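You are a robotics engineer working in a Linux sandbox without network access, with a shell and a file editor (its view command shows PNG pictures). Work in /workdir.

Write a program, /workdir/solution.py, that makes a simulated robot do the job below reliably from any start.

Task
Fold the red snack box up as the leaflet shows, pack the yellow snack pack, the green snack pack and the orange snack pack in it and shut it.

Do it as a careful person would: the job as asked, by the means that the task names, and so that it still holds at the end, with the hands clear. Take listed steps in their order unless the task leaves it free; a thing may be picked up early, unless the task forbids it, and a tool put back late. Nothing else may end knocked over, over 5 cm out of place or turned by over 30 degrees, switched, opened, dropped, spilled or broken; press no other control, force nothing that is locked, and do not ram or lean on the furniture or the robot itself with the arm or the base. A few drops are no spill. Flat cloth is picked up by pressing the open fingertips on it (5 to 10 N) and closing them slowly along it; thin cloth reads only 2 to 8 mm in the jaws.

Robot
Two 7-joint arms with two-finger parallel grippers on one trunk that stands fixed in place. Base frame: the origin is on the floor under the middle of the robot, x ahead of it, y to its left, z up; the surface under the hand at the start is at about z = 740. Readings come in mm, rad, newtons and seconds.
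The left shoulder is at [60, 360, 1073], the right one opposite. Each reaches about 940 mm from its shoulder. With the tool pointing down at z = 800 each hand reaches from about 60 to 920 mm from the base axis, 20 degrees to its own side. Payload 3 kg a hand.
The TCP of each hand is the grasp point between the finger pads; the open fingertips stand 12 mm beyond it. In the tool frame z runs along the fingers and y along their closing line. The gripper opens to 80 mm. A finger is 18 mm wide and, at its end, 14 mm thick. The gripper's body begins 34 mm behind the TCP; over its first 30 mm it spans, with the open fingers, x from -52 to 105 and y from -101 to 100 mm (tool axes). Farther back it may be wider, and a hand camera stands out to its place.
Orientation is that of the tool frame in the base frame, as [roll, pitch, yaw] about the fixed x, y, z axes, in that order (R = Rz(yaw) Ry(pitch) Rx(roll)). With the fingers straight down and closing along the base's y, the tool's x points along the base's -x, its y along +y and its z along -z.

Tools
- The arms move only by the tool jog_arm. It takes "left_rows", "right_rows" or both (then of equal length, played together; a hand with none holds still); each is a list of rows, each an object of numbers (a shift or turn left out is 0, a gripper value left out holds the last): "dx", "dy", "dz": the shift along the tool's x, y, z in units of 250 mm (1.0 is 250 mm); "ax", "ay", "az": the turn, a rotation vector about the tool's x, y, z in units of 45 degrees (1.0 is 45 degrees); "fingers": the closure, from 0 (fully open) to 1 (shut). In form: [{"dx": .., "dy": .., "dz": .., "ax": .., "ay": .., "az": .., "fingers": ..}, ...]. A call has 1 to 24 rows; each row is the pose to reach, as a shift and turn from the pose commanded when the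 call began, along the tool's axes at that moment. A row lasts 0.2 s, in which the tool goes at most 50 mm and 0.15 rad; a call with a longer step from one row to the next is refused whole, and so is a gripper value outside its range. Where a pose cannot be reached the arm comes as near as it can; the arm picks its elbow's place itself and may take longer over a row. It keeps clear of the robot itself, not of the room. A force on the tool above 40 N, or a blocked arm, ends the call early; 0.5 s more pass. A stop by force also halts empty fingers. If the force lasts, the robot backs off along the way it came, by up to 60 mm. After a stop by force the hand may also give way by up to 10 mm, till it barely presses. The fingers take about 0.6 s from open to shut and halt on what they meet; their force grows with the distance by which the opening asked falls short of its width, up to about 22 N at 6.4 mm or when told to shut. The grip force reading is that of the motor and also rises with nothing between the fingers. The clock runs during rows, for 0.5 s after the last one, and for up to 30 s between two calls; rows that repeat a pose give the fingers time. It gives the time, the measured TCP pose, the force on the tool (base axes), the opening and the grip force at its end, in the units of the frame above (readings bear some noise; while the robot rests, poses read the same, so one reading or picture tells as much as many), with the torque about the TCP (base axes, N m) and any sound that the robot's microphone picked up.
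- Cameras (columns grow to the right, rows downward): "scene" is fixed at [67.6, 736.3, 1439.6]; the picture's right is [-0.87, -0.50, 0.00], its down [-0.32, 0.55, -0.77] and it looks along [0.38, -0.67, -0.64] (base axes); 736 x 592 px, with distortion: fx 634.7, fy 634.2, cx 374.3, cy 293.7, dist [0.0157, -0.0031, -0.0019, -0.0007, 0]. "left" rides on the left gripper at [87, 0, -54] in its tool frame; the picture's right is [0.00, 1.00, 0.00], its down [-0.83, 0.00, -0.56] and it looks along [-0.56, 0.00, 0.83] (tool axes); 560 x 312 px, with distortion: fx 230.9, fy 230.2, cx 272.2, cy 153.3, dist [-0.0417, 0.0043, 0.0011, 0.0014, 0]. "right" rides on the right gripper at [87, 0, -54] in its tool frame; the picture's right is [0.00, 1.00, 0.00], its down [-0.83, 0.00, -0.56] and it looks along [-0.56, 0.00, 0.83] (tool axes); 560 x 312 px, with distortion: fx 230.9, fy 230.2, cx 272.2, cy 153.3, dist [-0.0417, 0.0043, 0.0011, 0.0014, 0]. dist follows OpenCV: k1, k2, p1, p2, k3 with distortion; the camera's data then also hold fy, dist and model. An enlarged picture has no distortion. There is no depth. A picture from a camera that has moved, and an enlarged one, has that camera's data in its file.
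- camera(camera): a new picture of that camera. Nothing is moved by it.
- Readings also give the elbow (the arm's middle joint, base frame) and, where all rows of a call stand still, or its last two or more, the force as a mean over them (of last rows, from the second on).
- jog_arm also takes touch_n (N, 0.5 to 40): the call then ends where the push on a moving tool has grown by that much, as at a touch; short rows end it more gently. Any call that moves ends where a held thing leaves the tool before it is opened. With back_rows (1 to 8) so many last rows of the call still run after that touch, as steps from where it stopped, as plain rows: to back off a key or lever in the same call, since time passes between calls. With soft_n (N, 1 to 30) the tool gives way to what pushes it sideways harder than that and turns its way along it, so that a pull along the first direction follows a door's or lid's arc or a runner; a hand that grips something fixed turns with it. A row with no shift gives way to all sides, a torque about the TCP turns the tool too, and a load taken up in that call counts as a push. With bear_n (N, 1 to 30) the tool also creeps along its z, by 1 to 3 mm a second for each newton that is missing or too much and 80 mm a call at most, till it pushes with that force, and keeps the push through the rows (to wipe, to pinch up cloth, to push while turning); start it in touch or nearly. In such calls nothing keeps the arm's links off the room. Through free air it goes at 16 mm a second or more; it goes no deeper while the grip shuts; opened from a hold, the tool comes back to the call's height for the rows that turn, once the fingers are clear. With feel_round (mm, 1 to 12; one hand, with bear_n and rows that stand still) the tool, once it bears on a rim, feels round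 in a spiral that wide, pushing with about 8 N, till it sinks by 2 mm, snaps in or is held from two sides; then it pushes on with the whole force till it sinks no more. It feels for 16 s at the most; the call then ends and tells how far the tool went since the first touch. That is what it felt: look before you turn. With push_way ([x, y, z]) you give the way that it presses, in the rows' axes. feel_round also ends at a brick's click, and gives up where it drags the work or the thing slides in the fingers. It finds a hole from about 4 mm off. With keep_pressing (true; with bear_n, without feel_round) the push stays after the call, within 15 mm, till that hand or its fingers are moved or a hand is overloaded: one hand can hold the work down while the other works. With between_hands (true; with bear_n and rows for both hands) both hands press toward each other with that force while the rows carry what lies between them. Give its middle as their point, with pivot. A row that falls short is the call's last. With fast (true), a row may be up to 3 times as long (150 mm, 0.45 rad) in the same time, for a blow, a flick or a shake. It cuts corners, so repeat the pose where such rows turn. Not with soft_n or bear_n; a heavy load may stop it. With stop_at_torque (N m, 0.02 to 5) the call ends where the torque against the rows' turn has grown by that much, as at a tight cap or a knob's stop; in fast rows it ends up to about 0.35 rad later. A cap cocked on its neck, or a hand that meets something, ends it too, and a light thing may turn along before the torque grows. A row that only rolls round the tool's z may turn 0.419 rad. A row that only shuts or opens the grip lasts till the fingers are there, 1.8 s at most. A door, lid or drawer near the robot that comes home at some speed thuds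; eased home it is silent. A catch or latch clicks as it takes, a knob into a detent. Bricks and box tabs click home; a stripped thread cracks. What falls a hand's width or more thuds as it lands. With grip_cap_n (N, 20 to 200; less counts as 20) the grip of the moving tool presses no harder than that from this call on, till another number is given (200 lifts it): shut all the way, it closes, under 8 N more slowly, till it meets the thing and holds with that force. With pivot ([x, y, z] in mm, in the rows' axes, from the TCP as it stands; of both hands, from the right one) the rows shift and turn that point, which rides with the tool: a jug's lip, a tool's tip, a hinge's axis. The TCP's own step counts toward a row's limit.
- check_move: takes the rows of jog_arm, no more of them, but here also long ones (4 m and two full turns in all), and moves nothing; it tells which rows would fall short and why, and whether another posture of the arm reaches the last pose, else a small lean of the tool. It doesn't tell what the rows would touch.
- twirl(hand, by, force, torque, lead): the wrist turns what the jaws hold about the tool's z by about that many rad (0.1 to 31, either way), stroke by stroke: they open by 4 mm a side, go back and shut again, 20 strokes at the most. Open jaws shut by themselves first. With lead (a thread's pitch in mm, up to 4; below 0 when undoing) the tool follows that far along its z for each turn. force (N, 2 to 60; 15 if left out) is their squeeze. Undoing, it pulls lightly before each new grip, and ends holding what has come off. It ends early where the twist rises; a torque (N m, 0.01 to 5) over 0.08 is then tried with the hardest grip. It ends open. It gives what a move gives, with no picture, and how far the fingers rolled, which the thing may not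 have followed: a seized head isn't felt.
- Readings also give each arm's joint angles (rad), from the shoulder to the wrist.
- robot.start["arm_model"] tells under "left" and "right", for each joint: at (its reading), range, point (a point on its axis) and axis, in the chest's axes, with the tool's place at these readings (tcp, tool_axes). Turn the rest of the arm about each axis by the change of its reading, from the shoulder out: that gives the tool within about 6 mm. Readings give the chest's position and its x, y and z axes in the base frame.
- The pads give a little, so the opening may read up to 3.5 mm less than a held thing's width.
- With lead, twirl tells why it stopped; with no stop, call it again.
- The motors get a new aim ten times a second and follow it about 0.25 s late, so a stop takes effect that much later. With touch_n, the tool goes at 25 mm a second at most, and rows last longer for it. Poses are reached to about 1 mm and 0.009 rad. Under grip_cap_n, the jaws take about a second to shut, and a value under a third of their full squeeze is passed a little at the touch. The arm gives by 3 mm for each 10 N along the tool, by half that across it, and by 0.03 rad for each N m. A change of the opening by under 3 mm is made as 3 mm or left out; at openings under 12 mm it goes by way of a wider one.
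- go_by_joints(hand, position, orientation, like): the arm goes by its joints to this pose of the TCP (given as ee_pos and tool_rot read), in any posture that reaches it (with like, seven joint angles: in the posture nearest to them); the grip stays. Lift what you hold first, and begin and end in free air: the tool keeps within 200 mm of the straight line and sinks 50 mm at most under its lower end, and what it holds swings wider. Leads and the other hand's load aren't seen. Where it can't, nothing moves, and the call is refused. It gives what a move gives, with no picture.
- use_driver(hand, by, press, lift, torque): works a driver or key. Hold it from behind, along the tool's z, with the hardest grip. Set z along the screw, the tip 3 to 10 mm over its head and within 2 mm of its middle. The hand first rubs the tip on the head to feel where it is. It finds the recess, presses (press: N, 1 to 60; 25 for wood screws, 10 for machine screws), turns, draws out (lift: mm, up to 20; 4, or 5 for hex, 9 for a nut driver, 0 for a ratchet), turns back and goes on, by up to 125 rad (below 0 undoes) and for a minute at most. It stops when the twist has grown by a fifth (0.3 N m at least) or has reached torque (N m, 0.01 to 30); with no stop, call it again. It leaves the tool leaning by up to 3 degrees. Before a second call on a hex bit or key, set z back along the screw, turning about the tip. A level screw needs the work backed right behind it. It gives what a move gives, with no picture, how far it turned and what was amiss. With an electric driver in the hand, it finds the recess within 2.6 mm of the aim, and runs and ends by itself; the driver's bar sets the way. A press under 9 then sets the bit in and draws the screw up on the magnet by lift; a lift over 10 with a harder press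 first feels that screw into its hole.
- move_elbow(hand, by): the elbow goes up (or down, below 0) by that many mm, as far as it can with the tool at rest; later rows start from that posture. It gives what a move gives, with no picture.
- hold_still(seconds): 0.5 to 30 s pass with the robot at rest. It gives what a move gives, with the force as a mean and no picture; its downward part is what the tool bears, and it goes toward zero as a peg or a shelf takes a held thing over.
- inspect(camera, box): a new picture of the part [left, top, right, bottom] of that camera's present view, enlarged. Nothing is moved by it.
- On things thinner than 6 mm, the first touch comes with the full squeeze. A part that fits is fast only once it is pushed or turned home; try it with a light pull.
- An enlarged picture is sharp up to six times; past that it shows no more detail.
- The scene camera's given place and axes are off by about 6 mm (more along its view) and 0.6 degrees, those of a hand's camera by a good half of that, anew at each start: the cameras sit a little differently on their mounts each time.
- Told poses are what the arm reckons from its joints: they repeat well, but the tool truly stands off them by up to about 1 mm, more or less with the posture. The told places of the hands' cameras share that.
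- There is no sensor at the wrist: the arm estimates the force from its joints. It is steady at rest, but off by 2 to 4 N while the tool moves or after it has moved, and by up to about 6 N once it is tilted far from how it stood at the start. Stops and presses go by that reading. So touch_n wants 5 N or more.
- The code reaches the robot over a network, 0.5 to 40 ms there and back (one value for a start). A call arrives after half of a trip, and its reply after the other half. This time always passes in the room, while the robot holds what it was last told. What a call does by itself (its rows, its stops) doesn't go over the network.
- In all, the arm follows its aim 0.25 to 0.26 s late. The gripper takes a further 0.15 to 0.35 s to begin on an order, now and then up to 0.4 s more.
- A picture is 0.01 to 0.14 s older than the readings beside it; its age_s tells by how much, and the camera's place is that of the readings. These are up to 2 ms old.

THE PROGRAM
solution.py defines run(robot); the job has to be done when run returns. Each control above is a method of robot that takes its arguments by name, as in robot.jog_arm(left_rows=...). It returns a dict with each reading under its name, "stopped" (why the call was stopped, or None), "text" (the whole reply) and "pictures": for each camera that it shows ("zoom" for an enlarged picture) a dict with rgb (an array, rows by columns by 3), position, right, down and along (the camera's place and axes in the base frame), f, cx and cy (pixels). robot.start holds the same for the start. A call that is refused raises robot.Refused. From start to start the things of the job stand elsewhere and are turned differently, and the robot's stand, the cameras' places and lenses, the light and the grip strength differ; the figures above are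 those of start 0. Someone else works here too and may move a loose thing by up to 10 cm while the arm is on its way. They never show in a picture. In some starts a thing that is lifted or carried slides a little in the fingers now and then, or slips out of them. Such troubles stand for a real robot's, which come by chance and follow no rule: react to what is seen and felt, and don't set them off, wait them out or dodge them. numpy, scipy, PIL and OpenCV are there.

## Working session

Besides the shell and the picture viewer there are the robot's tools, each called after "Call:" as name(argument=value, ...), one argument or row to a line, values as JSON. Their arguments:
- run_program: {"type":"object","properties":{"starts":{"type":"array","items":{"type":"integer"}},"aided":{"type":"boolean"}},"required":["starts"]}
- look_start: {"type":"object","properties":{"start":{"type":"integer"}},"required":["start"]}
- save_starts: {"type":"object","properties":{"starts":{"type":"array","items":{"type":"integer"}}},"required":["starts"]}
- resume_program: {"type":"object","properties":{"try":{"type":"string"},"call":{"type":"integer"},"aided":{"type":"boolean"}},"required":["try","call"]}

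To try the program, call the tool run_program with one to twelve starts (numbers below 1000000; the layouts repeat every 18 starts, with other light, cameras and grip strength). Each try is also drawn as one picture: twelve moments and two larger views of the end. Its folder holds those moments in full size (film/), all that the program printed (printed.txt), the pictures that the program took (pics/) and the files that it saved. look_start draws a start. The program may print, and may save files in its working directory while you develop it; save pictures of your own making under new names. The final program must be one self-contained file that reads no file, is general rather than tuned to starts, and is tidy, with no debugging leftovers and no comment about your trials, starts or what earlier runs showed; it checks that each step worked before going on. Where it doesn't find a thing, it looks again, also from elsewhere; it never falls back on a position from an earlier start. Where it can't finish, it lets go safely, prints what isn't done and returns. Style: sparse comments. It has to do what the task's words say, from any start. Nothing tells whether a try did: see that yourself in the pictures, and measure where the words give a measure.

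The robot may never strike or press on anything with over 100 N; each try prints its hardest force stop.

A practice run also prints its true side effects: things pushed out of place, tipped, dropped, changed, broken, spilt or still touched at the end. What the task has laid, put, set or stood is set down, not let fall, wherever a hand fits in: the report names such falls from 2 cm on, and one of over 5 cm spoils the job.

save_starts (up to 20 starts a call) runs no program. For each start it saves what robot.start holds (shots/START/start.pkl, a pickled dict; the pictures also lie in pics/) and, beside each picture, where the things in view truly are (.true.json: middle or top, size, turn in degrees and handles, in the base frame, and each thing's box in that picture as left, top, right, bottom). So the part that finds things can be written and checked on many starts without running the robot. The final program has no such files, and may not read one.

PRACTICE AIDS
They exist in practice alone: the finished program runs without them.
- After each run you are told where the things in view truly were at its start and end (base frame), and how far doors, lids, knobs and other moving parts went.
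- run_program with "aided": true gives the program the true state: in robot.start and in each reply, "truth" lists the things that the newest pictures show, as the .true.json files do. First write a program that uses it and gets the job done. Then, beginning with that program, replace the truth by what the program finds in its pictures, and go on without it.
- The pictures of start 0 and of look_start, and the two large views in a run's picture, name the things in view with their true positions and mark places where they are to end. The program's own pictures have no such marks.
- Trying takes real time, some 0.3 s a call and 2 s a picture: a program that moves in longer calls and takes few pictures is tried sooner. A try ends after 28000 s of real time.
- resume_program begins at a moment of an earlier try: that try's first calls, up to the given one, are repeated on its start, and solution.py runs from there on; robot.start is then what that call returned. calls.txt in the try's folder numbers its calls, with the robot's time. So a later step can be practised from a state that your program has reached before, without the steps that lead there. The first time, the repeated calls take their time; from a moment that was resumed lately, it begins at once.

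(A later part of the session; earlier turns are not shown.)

```bash
cd /workdir/dev && ls -la && cat build.sh && cat lib.py
```

```text
total 168
drwxr-xr-x 2 agent agent 4096 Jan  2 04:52 .
drwxr-xr-x 8 agent agent 4096 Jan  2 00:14 ..
-rwxr-xr-x 1 agent agent   93 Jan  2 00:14 build.sh
-rw-r--r-- 1 agent agent 5943 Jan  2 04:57 dbg.py
-rw-r--r-- 1 agent agent  988 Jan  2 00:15 e1.py
-rw-r--r-- 1 agent agent  285 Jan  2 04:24 e10.py
-rw-r--r-- 1 agent agent  221 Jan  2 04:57 e11.py
-rw-r--r-- 1 agent agent 1004 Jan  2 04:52 e12.py
-rw-r--r-- 1 agent agent 1582 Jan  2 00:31 e2.py
-rw-r--r-- 1 agent agent  199 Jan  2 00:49 e3.py
-rw-r--r-- 1 agent agent 2041 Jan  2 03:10 e4.py
-rw-r--r-- 1 agent agent  298 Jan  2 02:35 e5.py
-rw-r--r-- 1 agent agent 1289 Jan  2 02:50 e6.py
-rw-r--r-- 1 agent agent  199 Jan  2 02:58 e7.py
-rw-r--r-- 1 agent agent  606 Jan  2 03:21 e8.py
-rw-r--r-- 1 agent agent  385 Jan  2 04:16 e9.py
-rw-r--r-- 1 agent agent 7292 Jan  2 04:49 fake.py
-rw-r--r-- 1 agent agent 4936 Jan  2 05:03 fold.py
-rw-r--r-- 1 agent agent 4115 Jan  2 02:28 fold_t.py
-rw-r--r-- 1 agent agent  650 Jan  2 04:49 k1.py
-rw-r--r-- 1 agent agent  694 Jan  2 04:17 k2.py
-rw-r--r-- 1 agent agent  490 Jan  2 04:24 k3.py
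-rw-r--r-- 1 agent agent  901 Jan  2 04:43 k4.py
-rw-r--r-- 1 agent agent  872 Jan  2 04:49 k5.py
-rw-r--r-- 1 agent agent  831 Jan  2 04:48 k6.py
-rw-r--r-- 1 agent agent 5684 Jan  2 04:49 lib.py
-rw-r--r-- 1 agent agent 5971 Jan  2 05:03 lid.py
-rw-r--r-- 1 agent agent 5383 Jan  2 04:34 lid_old.py
-rw-r--r-- 1 agent agent   93 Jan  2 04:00 main.py
-rw-r--r-- 1 agent agent  873 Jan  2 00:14 mont.py
-rw-r--r-- 1 agent agent  986 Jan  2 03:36 pack.py
-rw-r--r-- 1 agent agent 1642 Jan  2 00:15 util.py
#!/bin/bash
cd /workdir/dev; cat "$@" > ../solution.py; python3 -m py_compile ../solution.py
import numpy as np
import cv2
from scipy.spatial.transform import Rotation as Rot

np.set_printoptions(precision=1, suppress=True, linewidth=200)
X, Y, Z = np.eye(3)
DOWN = np.diag([-1.0, 1.0, -1.0])
HANDS = ("left", "right")
MID_YAW = {"left": -80.0, "right": 80.0}
SHOULDER = {"left": (60, 360), "right": (60, -360)}
TIP = np.array([0.0, 0.0, 12.0])


def vec(*a):
    return np.array(a, float)


def turn(axis, deg):
    axis = np.asarray(axis, float)
    return Rot.from_rotvec(axis / np.linalg.norm(axis) * np.radians(deg)).as_matrix()


def cs(deg):
    return np.cos(np.radians(deg)), np.sin(np.radians(deg))


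def wrap(deg, mid=0.0, period=360.0):
    return (deg - mid + period / 2) % period - period / 2 + mid


def attitude(yaw, lean=(0, 0)):
    """Fingers down, turned by yaw, the wrist leaning by `lean` degrees towards x and y."""
    return Rot.from_rotvec(np.radians([-lean[1], lean[0], 0])).as_matrix() @ turn(Z, yaw) @ DOWN


def yaw_lean(R, hand):
    up = -R[:, 2]
    s = np.hypot(up[0], up[1])
    lean = up[:2] / max(s, 1e-9) * np.degrees(np.arctan2(s, up[2]))
    M = Rot.from_rotvec(np.radians([lean[1], -lean[0], 0])).as_matrix() @ R @ DOWN
    return vec(wrap(np.degrees(np.arctan2(M[1, 0], M[0, 0])), MID_YAW[hand]), *lean)


def apart(a, b):
    return np.linalg.norm(a[0] - b[0]) + 100 * np.linalg.norm(a[1] - b[1])


class Frame:
    """A level frame in the room."""

    def __init__(self, origin, yaw):
        self.o, self.yaw, self.R = np.array(origin, float), float(yaw), turn(Z, yaw)

    def world(self, p):
        return self.o + np.asarray(p, float) @ self.R.T

    def local(self, p):
        return (np.asarray(p, float) - self.o) @ self.R

    def sub(self, origin, yaw):
        return Frame(self.world(origin), self.yaw + yaw)

    def pose(self, p, yaw=0, lean=(0, 0), gap=None, tip=TIP):
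        """The tool pose that puts the tool's point `tip` at p."""
        R = self.R @ attitude(yaw, lean)
        return self.world(p) - R @ np.asarray(tip, float), R, gap


ROOM = Frame((0, 0, 0), 0)


class Bot:
    def __init__(self, robot):
        self.robot = robot
        self.now = dict(robot.start)
        self.cmd = {h: self.pose(h) for h in HANDS}

    def pose(self, h):
        return (np.array(self.now[h + "_ee_pos"], float),
                Rot.from_euler("xyz", self.now[h + "_tool_rot"]).as_matrix())

    def point(self, h, tip=TIP):
        p, R = self.pose(h)
        return p + R @ np.asarray(tip, float)

    def force(self, h):
        return np.array(self.now[h + "_ft_force"], float)

    def sync(self, h):
        self.cmd[h] = self.pose(h)

    def rows(self, h, poses):
        p0, R0 = self.cmd[h]
        out = []
        for p, R, gap in poses:
            shift = R0.T @ (p - p0) / 250
            spin = Rot.from_matrix(R0.T @ R).as_rotvec() / (np.pi / 4)
            row = dict(zip(("dx", "dy", "dz", "ax", "ay", "az"), map(float, (*shift, *spin))))
            if gap is not None:
                row["fingers"] = float(np.clip(1 - gap / 80, 0, 1))
            out.append(row)
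        return out

    def path(self, h, way, step):
        p0, R0 = self.cmd[h]
        a0 = yaw_lean(R0, h)
        out = []
        for p, R, gap in way:
            a = yaw_lean(R, h)
            n = int(max(1, np.ceil(np.linalg.norm(p - p0) / step), np.ceil(np.linalg.norm(a - a0) / 7.5)))
            for k in np.arange(1, n + 1) / n:
                ak = a0 + (a - a0) * k
                out.append((p0 + (p - p0) * k, attitude(ak[0], ak[1:]), gap))
            p0, a0 = p, a
        return out

    def go(self, ways, step=40.0, carry=False, **opts):
        paths = {h: self.path(h, w, step) for h, w in ways.items()}
        n = max(len(v) for v in paths.values())
        paths = {h: v + [v[-1]] * (n - len(v)) for h, v in paths.items()}
        i = 0
        while i < n:
            part = {h: v[i:i + 24] for h, v in paths.items()}
            self.now.update(self.robot.jog_arm(**{h + "_rows": self.rows(h, v) for h, v in part.items()}, **opts))
            self.trace(part, opts)
            for h, v in part.items():
                self.cmd[h] = v[-1][:2]
            trouble = self.now["stopped"] or ("out of reach" if "out of reach" in self.now["text"] else None)
            if trouble:
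                for h in paths:
                    self.sync(h)
                if carry or "held thing left" not in trouble:
                    return trouble
                ahead = {h: v[i:] for h, v in paths.items()}
                i += max(1, min(min(range(len(v)), key=lambda k: apart(v[k], self.cmd[h])) for h, v in ahead.items()))
            else:
                i += 24
        return None

    def move(self, h, way, step=40.0, **opts):
        return self.go({h: way}, step, **opts)

    def straighten(self, h):
        """Brings the elbow back over the line from the shoulder to the wrist."""
        p, R = self.cmd[h]
        wrist = p - 210 * R[:, 2]
        swing = np.arctan2(wrist[1] - SHOULDER[h][1], wrist[0] - SHOULDER[h][0]) * (-1 if h == "left" else 1)
        like = [swing, 0.2, 0.0, 2.3, 0.0, 0.7, self.now[h + "_joint angles"][6]]
        self.now.update(self.robot.go_by_joints(hand=h, position=list(p), orientation=list(Rot.from_matrix(R).as_euler("xyz")), like=like))
        self.sync(h)

    def shifted(self, h, by, gap=None):
        return self.cmd[h][0] + np.asarray(by, float), self.cmd[h][1], gap

    def shift(self, h, by, step=40.0, gap=None, **opts):
        return self.move(h, [self.shifted(h, by, gap)], step, **opts)

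    def touch(self, h, by, force=6, step=2.0):
        return self.shift(h, by, step, touch_n=force)

    def trace(self, part, opts):
        pass
```

```bash
cd /workdir/dev && cat dbg.py fold.py pack.py main.py
```

```text
SHORT = {"left side": "nS", "right side": "fS", "left front ear": "nFE", "right front ear": "fFE", "left back ear": "nBE", "right back ear": "fBE",
         "front wall": "FW", "wall top": "WT", "inner wall": "IW", "back wall": "BW", "lid": "LID", "left lid wing": "nW", "right lid wing": "fW", "lid flap": "FL"}


def _trace(self, part, opts):
    self.ncall = getattr(self, "ncall", 0) + 1
    t = self.now["text"]
    head = t[:t.find("t: ")].strip() if not t.startswith("t: ") else ""
    tail = [l for l in t.split("\n") if not l.startswith(("t:", "left_", "right_", "chest", "left joints", "right joints"))]
    msg = " ".join(l for l in tail if not l.startswith("stops so far"))
    if "bear_n" in opts and not self.now["stopped"]: msg = t[t.find("heard"):].split("\n")[0] if "heard" in t else ""
    if "held thing left" in msg and len(msg) < 125: msg = "(left tool)"
    E = self.__dict__.setdefault("E", {})
    with open("joints.txt", "a") as f:
        for h in part: f.write("%.1f %s %s\n" % (self.now["t"], h, " ".join("%.3f" % x for x in (*self.now[h + "_joint angles"], *self.now[h + "_elbow"], *self.pose(h)[0], *yaw_lean(self.pose(h)[1], h)))))
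    for h in HANDS:
        e = np.array(self.now[h + "_elbow"]); p = self.pose(h)[0]
        sh = vec(60, 360 if h == "left" else -360, 1073); w = p - 210 * self.pose(h)[1][:, 2]
        ax = (w - sh) / np.linalg.norm(w - sh); r = e - sh - ax * ((e - sh) @ ax); up = Z - ax * ax[2]
        sw = np.degrees(np.arctan2(np.cross(up, r) @ ax, up @ r)) * (-1 if h == "left" else 1)
        if abs(sw - E.get(h, 0)) > 20:
            print("   elbow t=%.0f %s swing %.0f at %s" % (self.now["t"], h, sw, e.round())); E[h] = sw
    if "heard" in t: print("   HEARD", t[t.find("heard"):].split("\n")[0]); msg = msg.replace("heard", "")
    if msg and not ("touch_n" in opts and "as much as was asked" in msg and len(msg) < 175):
        print("   ! t=%.1f" % self.now["t"], msg[:260])
    for h, v in part.items():
        e = self.pose(h)[0] - v[-1][0]
        if not self.now["stopped"] and np.linalg.norm(e) > 11:
            print("   ! t=%.1f" % self.now["t"], h, "off by", e, "F", self.force(h))
Bot.trace = _trace


def truth(b):
    T = b.__dict__.setdefault("T", {})
    b.fresh = set()
    for t in b.now.get("truth") or []:
        n = t["name"].replace("red snack box ", "").replace("order box ", "").replace("red snack ", "").replace(" snack pack", "")
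        T[n] = t; b.fresh.add(n)
    return T


def true_frame(b):
    t = truth(b)["box"]
    return Frame((t["centre"][0], t["centre"][1], 752), t["yaw"])


def st(b, tag, h=None, F=None, tip=TIP):
    T = truth(b); L0 = b.__dict__.setdefault('L0', {})
    s = "%s t=%.0f" % (tag, b.now["t"])
    if h:
        s += " %s F%s" % ((F or ROOM).local(b.point(h, tip)), b.force(h))
    if "box" in T:
        s += " box %d,%d,%d y%d t%d" % (*T["box"]["centre"], T["box"]["yaw"], T["box"]["tilt"])
    s += " " + " ".join("%s=%.0f" % (SHORT[n], T[n]["now"]) for n in SHORT if n in b.fresh and (abs(T[n]["now"] - L0.get(n, 0)) > 1.5 or tag == "end"))
    L0.update({n: T[n]["now"] for n in SHORT if n in b.fresh and abs(T[n]["now"] - L0.get(n, 0)) > 1.5})
    if "lid" in b.fresh and "back wall" not in b.fresh and "box" in T:
        p = true_frame(b).local(T["lid"]["centre"]); L = T["lid"]["now"]
        s += " bw~%.0f" % (np.degrees(np.arctan2(p[2] - 1.5, p[1] - 91.8) - np.arctan2(86.5 * cs(L)[1], 49 + 86.5 * cs(L)[0])))
    print(s)


def snap(b, at=None, size=200, cam="scene"):
    if at is None:
        b.now.update(b.robot.camera(camera=cam))
        return b.now["pictures"][cam]
    if not hasattr(b, "scene"):
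        b.scene = b.robot.start.get("pictures", {}).get("scene") or snap(b)
    c = b.scene
    d = np.asarray(at, float) - c["position"]
    z = d @ c["along"]
    u, v = c["cx"] + c["f"] * (d @ c["right"]) / z, c["cy"] + c["f"] * (d @ c["down"]) / z
    r = c["f"] * size / z
    box = [max(0, u - r), max(0, v - 0.8 * r), min(736, u + r), min(592, v + 0.8 * r)]
    b.now.update(b.robot.inspect(camera="scene", box=[int(x) for x in box]))
    return b.now["pictures"]["zoom"]


from scipy.spatial import cKDTree


def _box(x, y, z, s=7):
    g = [np.linspace(a, c, max(2, int((c - a) / s) + 1)) for a, c in (x, y, z)]
    P = np.stack(np.meshgrid(*g, indexing="ij"), -1)
    m = np.ones(P.shape[:3], bool); m[1:-1, 1:-1, 1:-1] = False
    return P[m]


_a = np.radians(np.arange(0, 360, 10))
_BODY = np.vstack([_box((-30, 30), (-101, 101), (-100, -34)), _box((-52, -30), (-25, 25), (-100, -34)), _box((30, 115), (-22, 22), (-90, -45))] +
                  [np.c_[55 * np.cos(_a), 55 * np.sin(_a), np.full(36, z)] for z in range(-270, -100, 10)])


def hand_points(p, R, gap):
    f = [_box((-9, 9), sorted((s * gap / 2, s * (gap / 2 + w))), z, 5) for s in (-1, 1) for w, z in ((14, (-8, 12)), (25, (-34, -20)))]
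    return p + np.vstack([_BODY] + f) @ R.T


def _clear(self, part):
    worst = (1e9, 0)
    n = len(next(iter(part.values())))
    for k in sorted(set(range(0, n, 3)) | {n - 1}):
        P = []
        for h in HANDS:
            p, R, g = part[h][k] if h in part else (*self.pose(h), None)
            P.append((p, R, self.now[h + "_opening"] if g is None else g))
        if np.linalg.norm(P[0][0] - P[1][0]) > 400: continue
        d = cKDTree(hand_points(*P[0])).query(hand_points(*P[1]), distance_upper_bound=40)[0].min()
        worst = min(worst, (d, k))
    if worst[0] < 6: print("   HANDS %.0f mm apart, row %d, t=%.1f" % (*worst, self.now["t"]))


def _trace2(self, part, opts):
    _trace(self, part, opts); _clear(self, part)
Bot.trace = _trace2


def tag(b, name):
    pass


_go = Bot.go
def _go_strict(self, ways, step=40.0, carry=False, **opts):
    r = _go(self, ways, step, carry, **opts)
    if r and "touch_n" not in opts and "held thing left" not in r:
        st(self, "ABORT"); snap(self); raise SystemExit
    return r
Bot.go = _go_strict
_run_guard = True

OUTER = (0, 14, 12)


def hold(b, h, pose, force=28, above=60):
    p, R, gap = pose
    b.move(h, [(p + above * Z, R, gap), (p + 7 * Z, R, gap)])
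    b.touch(h, -16 * Z, 7, 3)
    b.move(h, [b.shifted(h, 0)] * 5, bear_n=force, keep_pressing=True, push_way=list(R.T @ -Z))


def release(b, h, by=(0, 0, 70)):
    b.move(h, [b.shifted(h, 12 * Z), b.shifted(h, by)])
    b.sync(h)


def drag(b, h, F, G):
    p, R, gap = F.pose((0, 0, 3), 0, gap=80)
    b.move(h, [(p + 60 * Z, R, gap), (p + 7 * Z, R, gap)])
    b.touch(h, -16 * Z, 7, 3)
    z = F.local(b.point(h))[2]
    b.move(h, [F.pose((0, 0, z - 3)), G.pose((0, 0, z - 3))], 10)
    b.shift(h, 60 * Z)


def fold_panel(b, h, H, width, top, other, side=0):
    """H: origin on the hinge, x towards the fixed panel."""
    tip = vec(-9, -14, 12)
    spin = 90 if top > 130 else 0

    def at(x, z, a=0):
        return H.pose((x, 9, z), 90 - spin * np.interp(a, (55, 115), (0, 1)), (-np.interp(a, (22, 50), (0, 20)), side), 0, tip)
    b.move(h, [at(-width - 8, 70), at(-width - 8, 6)])
    b.touch(h, -10 * Z)
    z0 = H.local(b.point(h, tip))[2]
    b.move(h, [at(-width - 6, z0 + 0.3), at(5 - width, z0 + 0.3)], 2.5); st(b, "in z0=%.1f hold%s" % (z0, b.force(other)), h, H, tip)
    b.move(h, [at((5 - width) * cs(a)[0], z0 + (width - 5) * cs(a)[1]) for a in (3, 6, 10, 15, 20, 26, 32, 38, 44, 50, 56)]); st(b, "up hold%s" % b.force(other), h, H, tip)
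    b.move(h, [at(-width - 8, 0.75 * width), at(-width - 8, z0 + 2)], 12); st(b, "out")

    def arc(a):
        c, s = cs(a)
        back = np.interp(a, (20, 45, 70, 90, 130), (-4, -2, 1.5, 1.5, 0))
        m, n = cs(np.interp(a, (22, 50, 70, 180), (90, 70, 70, 180)))
        return at(-width * c + 9 * m - back * n, max(z0 + 2, 1.5 + width * s - 9 * n - back * m), a)
    b.move(h, [arc(a) for a in range(18, 56, 5)], 5); st(b, "53 hold%s" % b.force(other), h, H, tip)
    b.move(h, [arc(a) for a in np.linspace(58, top, 20)]); st(b, "top T%s" % b.now[h + "_ft_torque"], h, H, tip)
    if spin:
        b.now.update(b.robot.hold_still(seconds=3)); st(b, "held", h, H, tip)
        b.move(h, [arc(a) for a in np.linspace(top, 115, 5)] + [at(-14, 42, 115), at(-20, 100, 115)], 12); st(b, "rest")
    else:
        b.now.update(b.robot.hold_still(seconds=2))
        b.move(h, [arc(a) for a in np.linspace(top, 70, 6)] + [at(-36, 30, 70), at(-50, 70, 70)], 12); st(b, "rest")


def fold_pair(b, F, v, hinge, width):
    tag(b, "go near")
    b.go({"left": [F.pose((hinge - 37, v, 110), -180, (20, 0), 80)], "right": [F.pose((-hinge - width - 30, v - 60, 110), 90, gap=0)]})
    hold(b, "left", F.pose((hinge - 37, v, 5), -180, (20, 0), 80), 22)
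    tag(b, "near")
    fold_panel(b, "right", F.sub((-hinge, v, 0), 0), width, 168, "left")
    tag(b, "go far")
    release(b, "left")
    b.go({"left": [F.pose((120, v + 30, 100), -180, (20, 0), 0), F.pose((140, v + 30, 100), -90)], "right": [F.pose((41 - hinge, v, 100), 0, (-15, 0), 80)]})
    hold(b, "right", F.pose((41 - hinge, v, 4.5), 0, (-15, 0), 80), 22)
    tag(b, "far")
    fold_panel(b, "left", F.sub((hinge, v, 0), 180), width, 168, "right")
    release(b, "right")


def fold_ear(b, h, F, su, sv, yaw, side=88, start=-30, top=160):
    """su, sv: the corner's signs."""
    c, s = cs(side)
    up, inward = vec(su * c, 0, s), vec(-su * s, 0, c)

    def at(a, gap, height=24):
        r = np.interp(a, (60, 120), (40, 52 if sv < 0 else 49))
        p = vec(su * 86.5, sv * 88.4, 1.5) + height * up + r * (sv * cs(a)[0] * Y + cs(a)[1] * inward)
        return F.pose(p, yaw + su * sv * a, (su * (90 - side), 0), gap)
    b.move(h, [at(start, 40, 80), at(start, 40)], 25)
    b.move(h, [at(start, 6)])
    b.move(h, [at(a, 6) for a in np.linspace(start, top, 27)]); st(b, "ear top", h, F)
    b.now.update(b.robot.hold_still(seconds=4)); st(b, "held", h, F)
    b.move(h, [at(a, 6) for a in np.linspace(top, 100, 10)])
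    b.move(h, [at(100, 36)])
    b.move(h, [at(100, 36, 85)]); st(b, "ear rest")


def fold_ears(b):
    F = true_frame(b)
    b.go({"left": [F.pose((0, 230, 120), -90, gap=80)], "right": [F.pose((-100, -130, 100), 90, gap=34)]})
    hold(b, "left", F.pose((0, 200, 3), -90, (0, 15), gap=80), 20)
    fold_ear(b, "right", true_frame(b), -1, -1, 90)
    fold_ear(b, "right", true_frame(b), 1, -1, 90)
    release(b, "left")
    F = true_frame(b)
    b.go({"right": [F.pose((0, -150, 100), 90, gap=80)], "left": [F.pose((-100, 130, 100), -90, gap=34)]})
    hold(b, "right", F.pose((0, -170, 3), 90, (0, -15), gap=80), 20)
    fold_ear(b, "left", true_frame(b), -1, 1, -90)
    fold_ear(b, "left", true_frame(b), 1, 1, -90)
    F = true_frame(b)
    for su in (-1, 1):
        at = lambda u, z: F.pose((su * u, 10, z), -90, (su * 15, 0), 0, (0, -14 * su, 10))
        b.move("left", [at(106, 90), at(106, 38), at(86, 38)], 15); st(b, "nudge", "left", F)
        b.move("left", [at(106, 38), at(106, 90)], 25); st(b, "nudged")
    release(b, "right")


def stow(b, F, P, v, goal, offset=0):
    """P: the pack's frame on its top face, x along it."""
    h = "right"
    tag(b, "pick")
    yaw = wrap(P.yaw, 90, 180) - P.yaw
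    at = lambda z, gap: P.pose((offset, 0, z), yaw, gap=gap)
    b.move(h, [at(90, 54), at(8, 54)])
    b.move(h, [at(-14, 54)], 6, touch_n=8)
    b.move(h, [at(-14, 38)] * 3); st(b, "grip %.1f %.0fN" % (b.now[h + "_opening"], b.now[h + "_grasp_force"]), h)
    tag(b, "place")
    end = 180 * round((P.yaw + yaw) / 180)
    to = lambda v, z, gap=None: F.pose((offset * cs(end - yaw)[0], v, z), end, gap=gap)
    b.move(h, [at(90, None), to(v, 100), to(v, 16)], carry=True)
    b.move(h, [to(v, 6)], 2, touch_n=6); st(b, "set", h, F)
    b.move(h, [b.shifted(h, 0, 50)] * 3)
    if goal != v:
        push = lambda v, z: F.pose((0, v + 21 + 14, z), end, gap=0)
        b.move(h, [to(v, 60), push(v + 6, 60), push(v + 6, 10)], 20)
        b.move(h, [push(goal, 10), push(goal + 5, 10)], 8)
    b.shift(h, 100 * Z)

_inner = run
def run(robot):
    try: _inner(robot)
    except SystemExit: print("aborted")
```

```bash
cd /workdir/dev && cat lid.py; echo ------; cat e11.py; echo -----; cat e4.py; echo ------; cat e8.py
```

```text
FLAP_TOP = 130


def crease_flap(b, F):
    tag(b, "go flap")
    b.go({"left": [F.pose((120, 400, 120), -180, (12, 0), 0)], "right": [F.pose((-20, 120, 130), 0, (0, -10), gap=50)]})
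    b.go({"left": [F.pose((20, 420, 120), 0, (12, 0), 0)], "right": [F.pose((0, 120, 130), 90, (0, -10), gap=50)]})
    hold(b, "right", F.pose((0, 172, 3), 90, (0, -10), gap=50, tip=(9, 0, 12)), 22, above=90)
    tag(b, "flap")
    fold_panel(b, "left", F.sub((1, 313.8, 0), -90), 39.2, FLAP_TOP, "right", 12)
    release(b, "right", (0, 0, 110))


def pinch_front(b, F, u=0):
    b.move("right", [F.pose((u, -88, 110), 0, gap=22), F.pose((u, -88, 60), 0, gap=22)])
    b.move("right", [F.pose((u, -88, 26), 0, gap=22)], 15)
    b.move("right", [b.shifted("right", 0, 0)] * 3)


def carry_box(b, G):
    b.move("right", [G.pose((0, -88, 26.3), 0)], 15)


def free_front(b):
    b.move("right", [b.shifted("right", 0, 20)] * 3)
    b.shift("right", 40 * Z)


def on_lid(wall, lid, s, out=0.0):
    """(v, z) of the point s along the lid from its hinge and `out` off its middle plane."""
    c, n = cs(wall + lid)
    return vec(91.8, 1.5) + 49 * vec(*cs(wall)) + s * vec(c, n) + out * vec(n, -c)


def bend(a):
    """The back wall's and the lid's angles when the lid is pushed up to a."""
    wall = min(90, a - min(a / 2, 9))
    return wall, a - wall


UL, RELAY, RL = 43, 15, 12


def lid_finger(F, a, off=0.0):
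    """The left hand, open, its rear finger's pad under the lid's end, which is raised by a."""
    lean = np.interp(a, (15, 25, 60, 112, 135, 155, 180), (55, 62, 62, 62, 66, 53, 24))
    s = np.interp(a, (55, 100), (158, 146))
    along = vec(*cs(max(a, 90 - lean)))
    p = on_lid(*bend(a), 174.5, 1.5) - (174.5 - s) * along + off * vec(*cs(-lean))
    if lean > 180 - a:
        return F.pose((UL, *on_lid(*bend(a), s - 14, 1.5)), 0, (0, lean), 80, (0, 54, 12))
    return F.pose((UL, *p), 0, (0, lean), 80, (0, 40, 12))


def raise_lid(b, F):
    tag(b, "lift")

    def at(a, h=22, gap=0):
        return F.pose((-81.5, *on_lid(*bend(a), 95, -h)), 90, (0, -12 - a), gap)
    b.go({"right": [at(0, 110, 22)], "left": [F.pose((UL, 400, 110), 0, (0, 30), 80)]})
    b.straighten("left"); b.straighten("right")
    b.move("right", [at(0, 50, 22)])
    b.move("right", [at(0, 22, 22)], 10)
    b.move("right", [at(0)] * 3); st(b, "pinched %.1f" % b.now["right_opening"], "right", F)
    b.move("right", [at(a) for a in np.linspace(1, RELAY, 7)]); st(b, "lifted", "right", F)
    tag(b, "relay")
    p, R, gap = lid_finger(F, RELAY, 7)
    b.move("left", [(p + F.R @ vec(0, 40, 10), R, gap), (p, R, gap)], 25)
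    b.move("left", [lid_finger(F, RELAY + 0.3)], 3); st(b, "under", "left", F, (0, 40, 12))
    snap(b, F.world((0, 280, 60)), 170)
    b.move("right", [at(RELAY, 22, 20)] * 3)
    b.move("right", [at(RELAY, 80, 20)], 25); st(b, "let go")
    tag(b, "anchor")
    pinch_front(b, F, -35); st(b, "anchored")
    b.move("left", [lid_finger(F, a) for a in np.linspace(17, 60, 15)]); st(b, "60", "left", F, (0, 40, 12))
    b.move("left", [lid_finger(F, a) for a in np.linspace(64, 112, 15)]); st(b, "112", "left", F, (0, 40, 12))
    snap(b, F.world((0, 50, 100)), 220)
    b.now.update(b.robot.hold_still(seconds=3))
    b.move("left", [lid_finger(F, a) for a in np.linspace(108, 62, 12)]); st(b, "62", "left", F, (0, 40, 12))
    free_front(b); st(b, "free")


def straddle(F, lid, back=0.0, wall=True):
    """The left hand with its front finger on the lid and its rear one behind the back wall."""
    e = 90 - lid
    depth = (on_lid(90, lid, 0, 1.5) - (93.3, 38)) @ vec(*cs(e))[::-1]
    tilt = np.degrees(np.arcsin(depth / 80))
    p = vec(93.3, 38) + 80 * vec(-cs(e + tilt)[0], cs(e + tilt)[1]) + back * vec(cs(e)[0], -cs(e)[1])
    return F.pose((UL, *p), 0, (0, e + (tilt if wall else -2)), 80, (0, -40, 12))


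def shut(b, F):
    tag(b, "stop")
    S = lambda v, z, lean=42, gap=80: F.pose((0, v, z), 90, (0, -lean), gap, (-9, 0, 12))
    LB, LA, RE = (0, 54, 12), (0, -40, 12), (-9, 0, 12)
    b.move("right", [S(-110, 90, 20), S(-104, 47)])
    b.move("right", [S(-93.5, 47)], 5); st(b, "stop", "right", F, RE)
    tag(b, "push")
    b.move("left", [lid_finger(F, a) for a in np.linspace(66, 112, 12)]); st(b, "112", "left", F, LB)
    b.move("left", [lid_finger(F, a) for a in np.linspace(115, 135, 7)]); st(b, "135", "left", F, LB)
    tag(b, "slide")
    slide = lambda k: F.pose((UL, *on_lid(90, 45 + 17 * k, 132 - 72 * k, 1.5)), 0, (0, 66 - 38 * k), 80, LB)
    b.move("left", [slide(k) for k in np.linspace(0.1, 1, 10)]); st(b, "slid", "left", F, LB)
    b.move("left", [straddle(F, 62, -78, False), straddle(F, 66, 12, False)], 10); st(b, "slid 2", "left", F, LA)
    b.move("left", [straddle(F, 67, 12), straddle(F, 68)], 4); st(b, "straddle", "left", F, LA)
    snap(b, F.world((0, 0, 60)), 200)
    tag(b, "tuck")
    b.move("right", [S(-112, 52), S(-112, 90, 20), S(-100, 90, 20)], 20)
    b.move("right", [S(-88, 89, 20), S(-72, 84, 20)], 3); st(b, "flap in", "right", F, RE)
    snap(b, cam="right")
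    steps = np.linspace(69, 83, 15)
    b.go({"left": [straddle(F, a) for a in steps[:8]], "right": [S(np.interp(a, (68, 76), (-72, -75)), np.interp(a, (68, 76), (84, 61)), 20) for a in steps[:8]]}); st(b, "76", "right", F, RE)
    b.go({"left": [straddle(F, a) for a in steps[8:]], "right": [S(np.interp(a, (79, 83), (-75, -78)), 61, 20) for a in steps[8:]]}); st(b, "83", "right", F, RE)
    snap(b, cam="right")
    tag(b, "home")
    b.move("right", [S(-100, 63, 20), S(-130, 110, 20)], 15); st(b, "away")
    b.move("left", [straddle(F, a) for a in np.linspace(84, 94, 11)]); st(b, "94", "left", F, LA)
    snap(b, F.world((0, 0, 60)), 160)
    tag(b, "leave")
    b.shift("left", F.R @ vec(0, 1, 8), 2); st(b, "8 up")
    b.shift("left", F.R @ vec(0, 10, 25), 4); st(b, "33 up")
    b.shift("left", F.R @ vec(0, 120, 100)); st(b, "left off")
    for k in range(2):
        b.now.update(b.robot.hold_still(seconds=15)); st(b, "wait")
------

def run(robot):
    b = Bot(robot)
    G = Frame((428, -80, 752), 0)
    crease_flap(b, G)
    raise_lid(b, G); shut(b, G)
    b.now.update(robot.hold_still(seconds=5))
    snap(b, G.world((0, 0, 0)), 200); st(b, "end")
-----

def run(robot):
    b = Bot(robot)
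    F = true_frame(b)
    b.go({"left": [F.pose((15, 130, 150), -180, gap=80)], "right": [F.pose((0, -215, 100), 0, gap=0)]})
    hold(b, "left", F.pose((15, 128, 3), -180, gap=80), 22, above=80)
    snap(b, F.world((0, -100, 20)), 150)
    h = "right"; U = -12
    at = lambda v, z, lean=0, g=0: F.pose((U, v, z), 0, (0, lean), g, (0, g / 2 + 14, 12))
    b.move(h, [at(-202, 70), at(-202, 6)])
    b.touch(h, -12 * Z)
    z0 = F.local(b.point(h))[2]
    b.move(h, [at(-200, z0 + 0.3), at(-190, z0 + 0.1)], 2.5); st(b, "in", h, F)
    def arc(a, g=0):
        r = np.interp(a, (0, 20, 30, 40, 50, 60, 75), (98.7, 99.5, 99.5, 98, 94, 90, 88))
        return at(-91.3 - r * cs(a)[0], z0 + r * cs(a)[1], -min(30, a), g)
    for angles in ((2, 4, 7, 10, 14, 18), (22, 26, 30, 35, 40, 45, 50, 55)):
        b.move(h, [arc(a) for a in angles])
        st(b, "arc %d" % angles[-1], h, F)
    gap = 60
    C = (0, gap / 2 + 14, 12)
    b.move(h, [b.shifted(h, 0, gap)] * 2)
    b.move(h, [arc(a, gap) for a in (72, 78, 84, 90)])
    snap(b, cam="right"); st(b, "90", h, F, C)
    for v, z, g in ((-78, 85, 60), (-66, 78, 60), (-60, 70, 50), (-55, 64, 43), (-49, 60, 38)):
        if b.move(h, [at(v, z, -30, g)], 7): return
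        st(b, "%s" % ((v, z, g),), h, F, (0, g / 2 + 14, 12))
    snap(b, cam="right")
    B = lambda z, lean, g, v=-92.8: F.pose((U, v, z), 0, (0, -lean), g, (0, -g / 2, 12))
    for p in ((30, 27, 38), (26, 22, 38), (20, 14, 34), (14, 8, 26), (14, 4, 18)):
        if b.move(h, [B(*p)], 4): break
        snap(b, cam="right"); st(b, "%s" % (p,), h, F)
    else:
        p, R, _ = B(14, 0, 9)
        b.move(h, [(p, R, 12)] * 2, 4); st(b, "gap %.1f" % b.now["right_opening"], h, F)
        b.move(h, [(p, R, 0)] * 3, 4)
        snap(b, cam="right"); st(b, "gap %.1f" % b.now["right_opening"], h, F)
        b.move(h, [b.shifted(h, 0, 30)] * 3); st(b, "open", h, F)
        b.shift(h, 80 * Z)
        snap(b, cam="right"); st(b, "end", h, F)
        release(b, "left"); st(b, "released")
------

def run(robot):
    b = Bot(robot)
    F = true_frame(b); h = "right"
    for u in (-46, 46):
        P = lambda z: F.pose((u, -78.5, z), 90, (0, 0), 0)
        b.move(h, [P(100), P(58)])
        b.touch(h, -10 * Z, 7); snap(b, cam="right"); st(b, "touch", h, F)
        b.move(h, [b.shifted(h, 0)] * 8, bear_n=15); st(b, "press", h, F); print(b.now["text"][-300:])
        b.move(h, [b.shifted(h, 0)] * 8, bear_n=25); st(b, "press", h, F)
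        b.move(h, [P(100)]); st(b, "up")
    b.go({"right": [F.pose((0, -300, 150), 0)], "left": [F.pose((-100, 400, 250), 0)]})
    snap(b, F.o, 200); st(b, "end")
```

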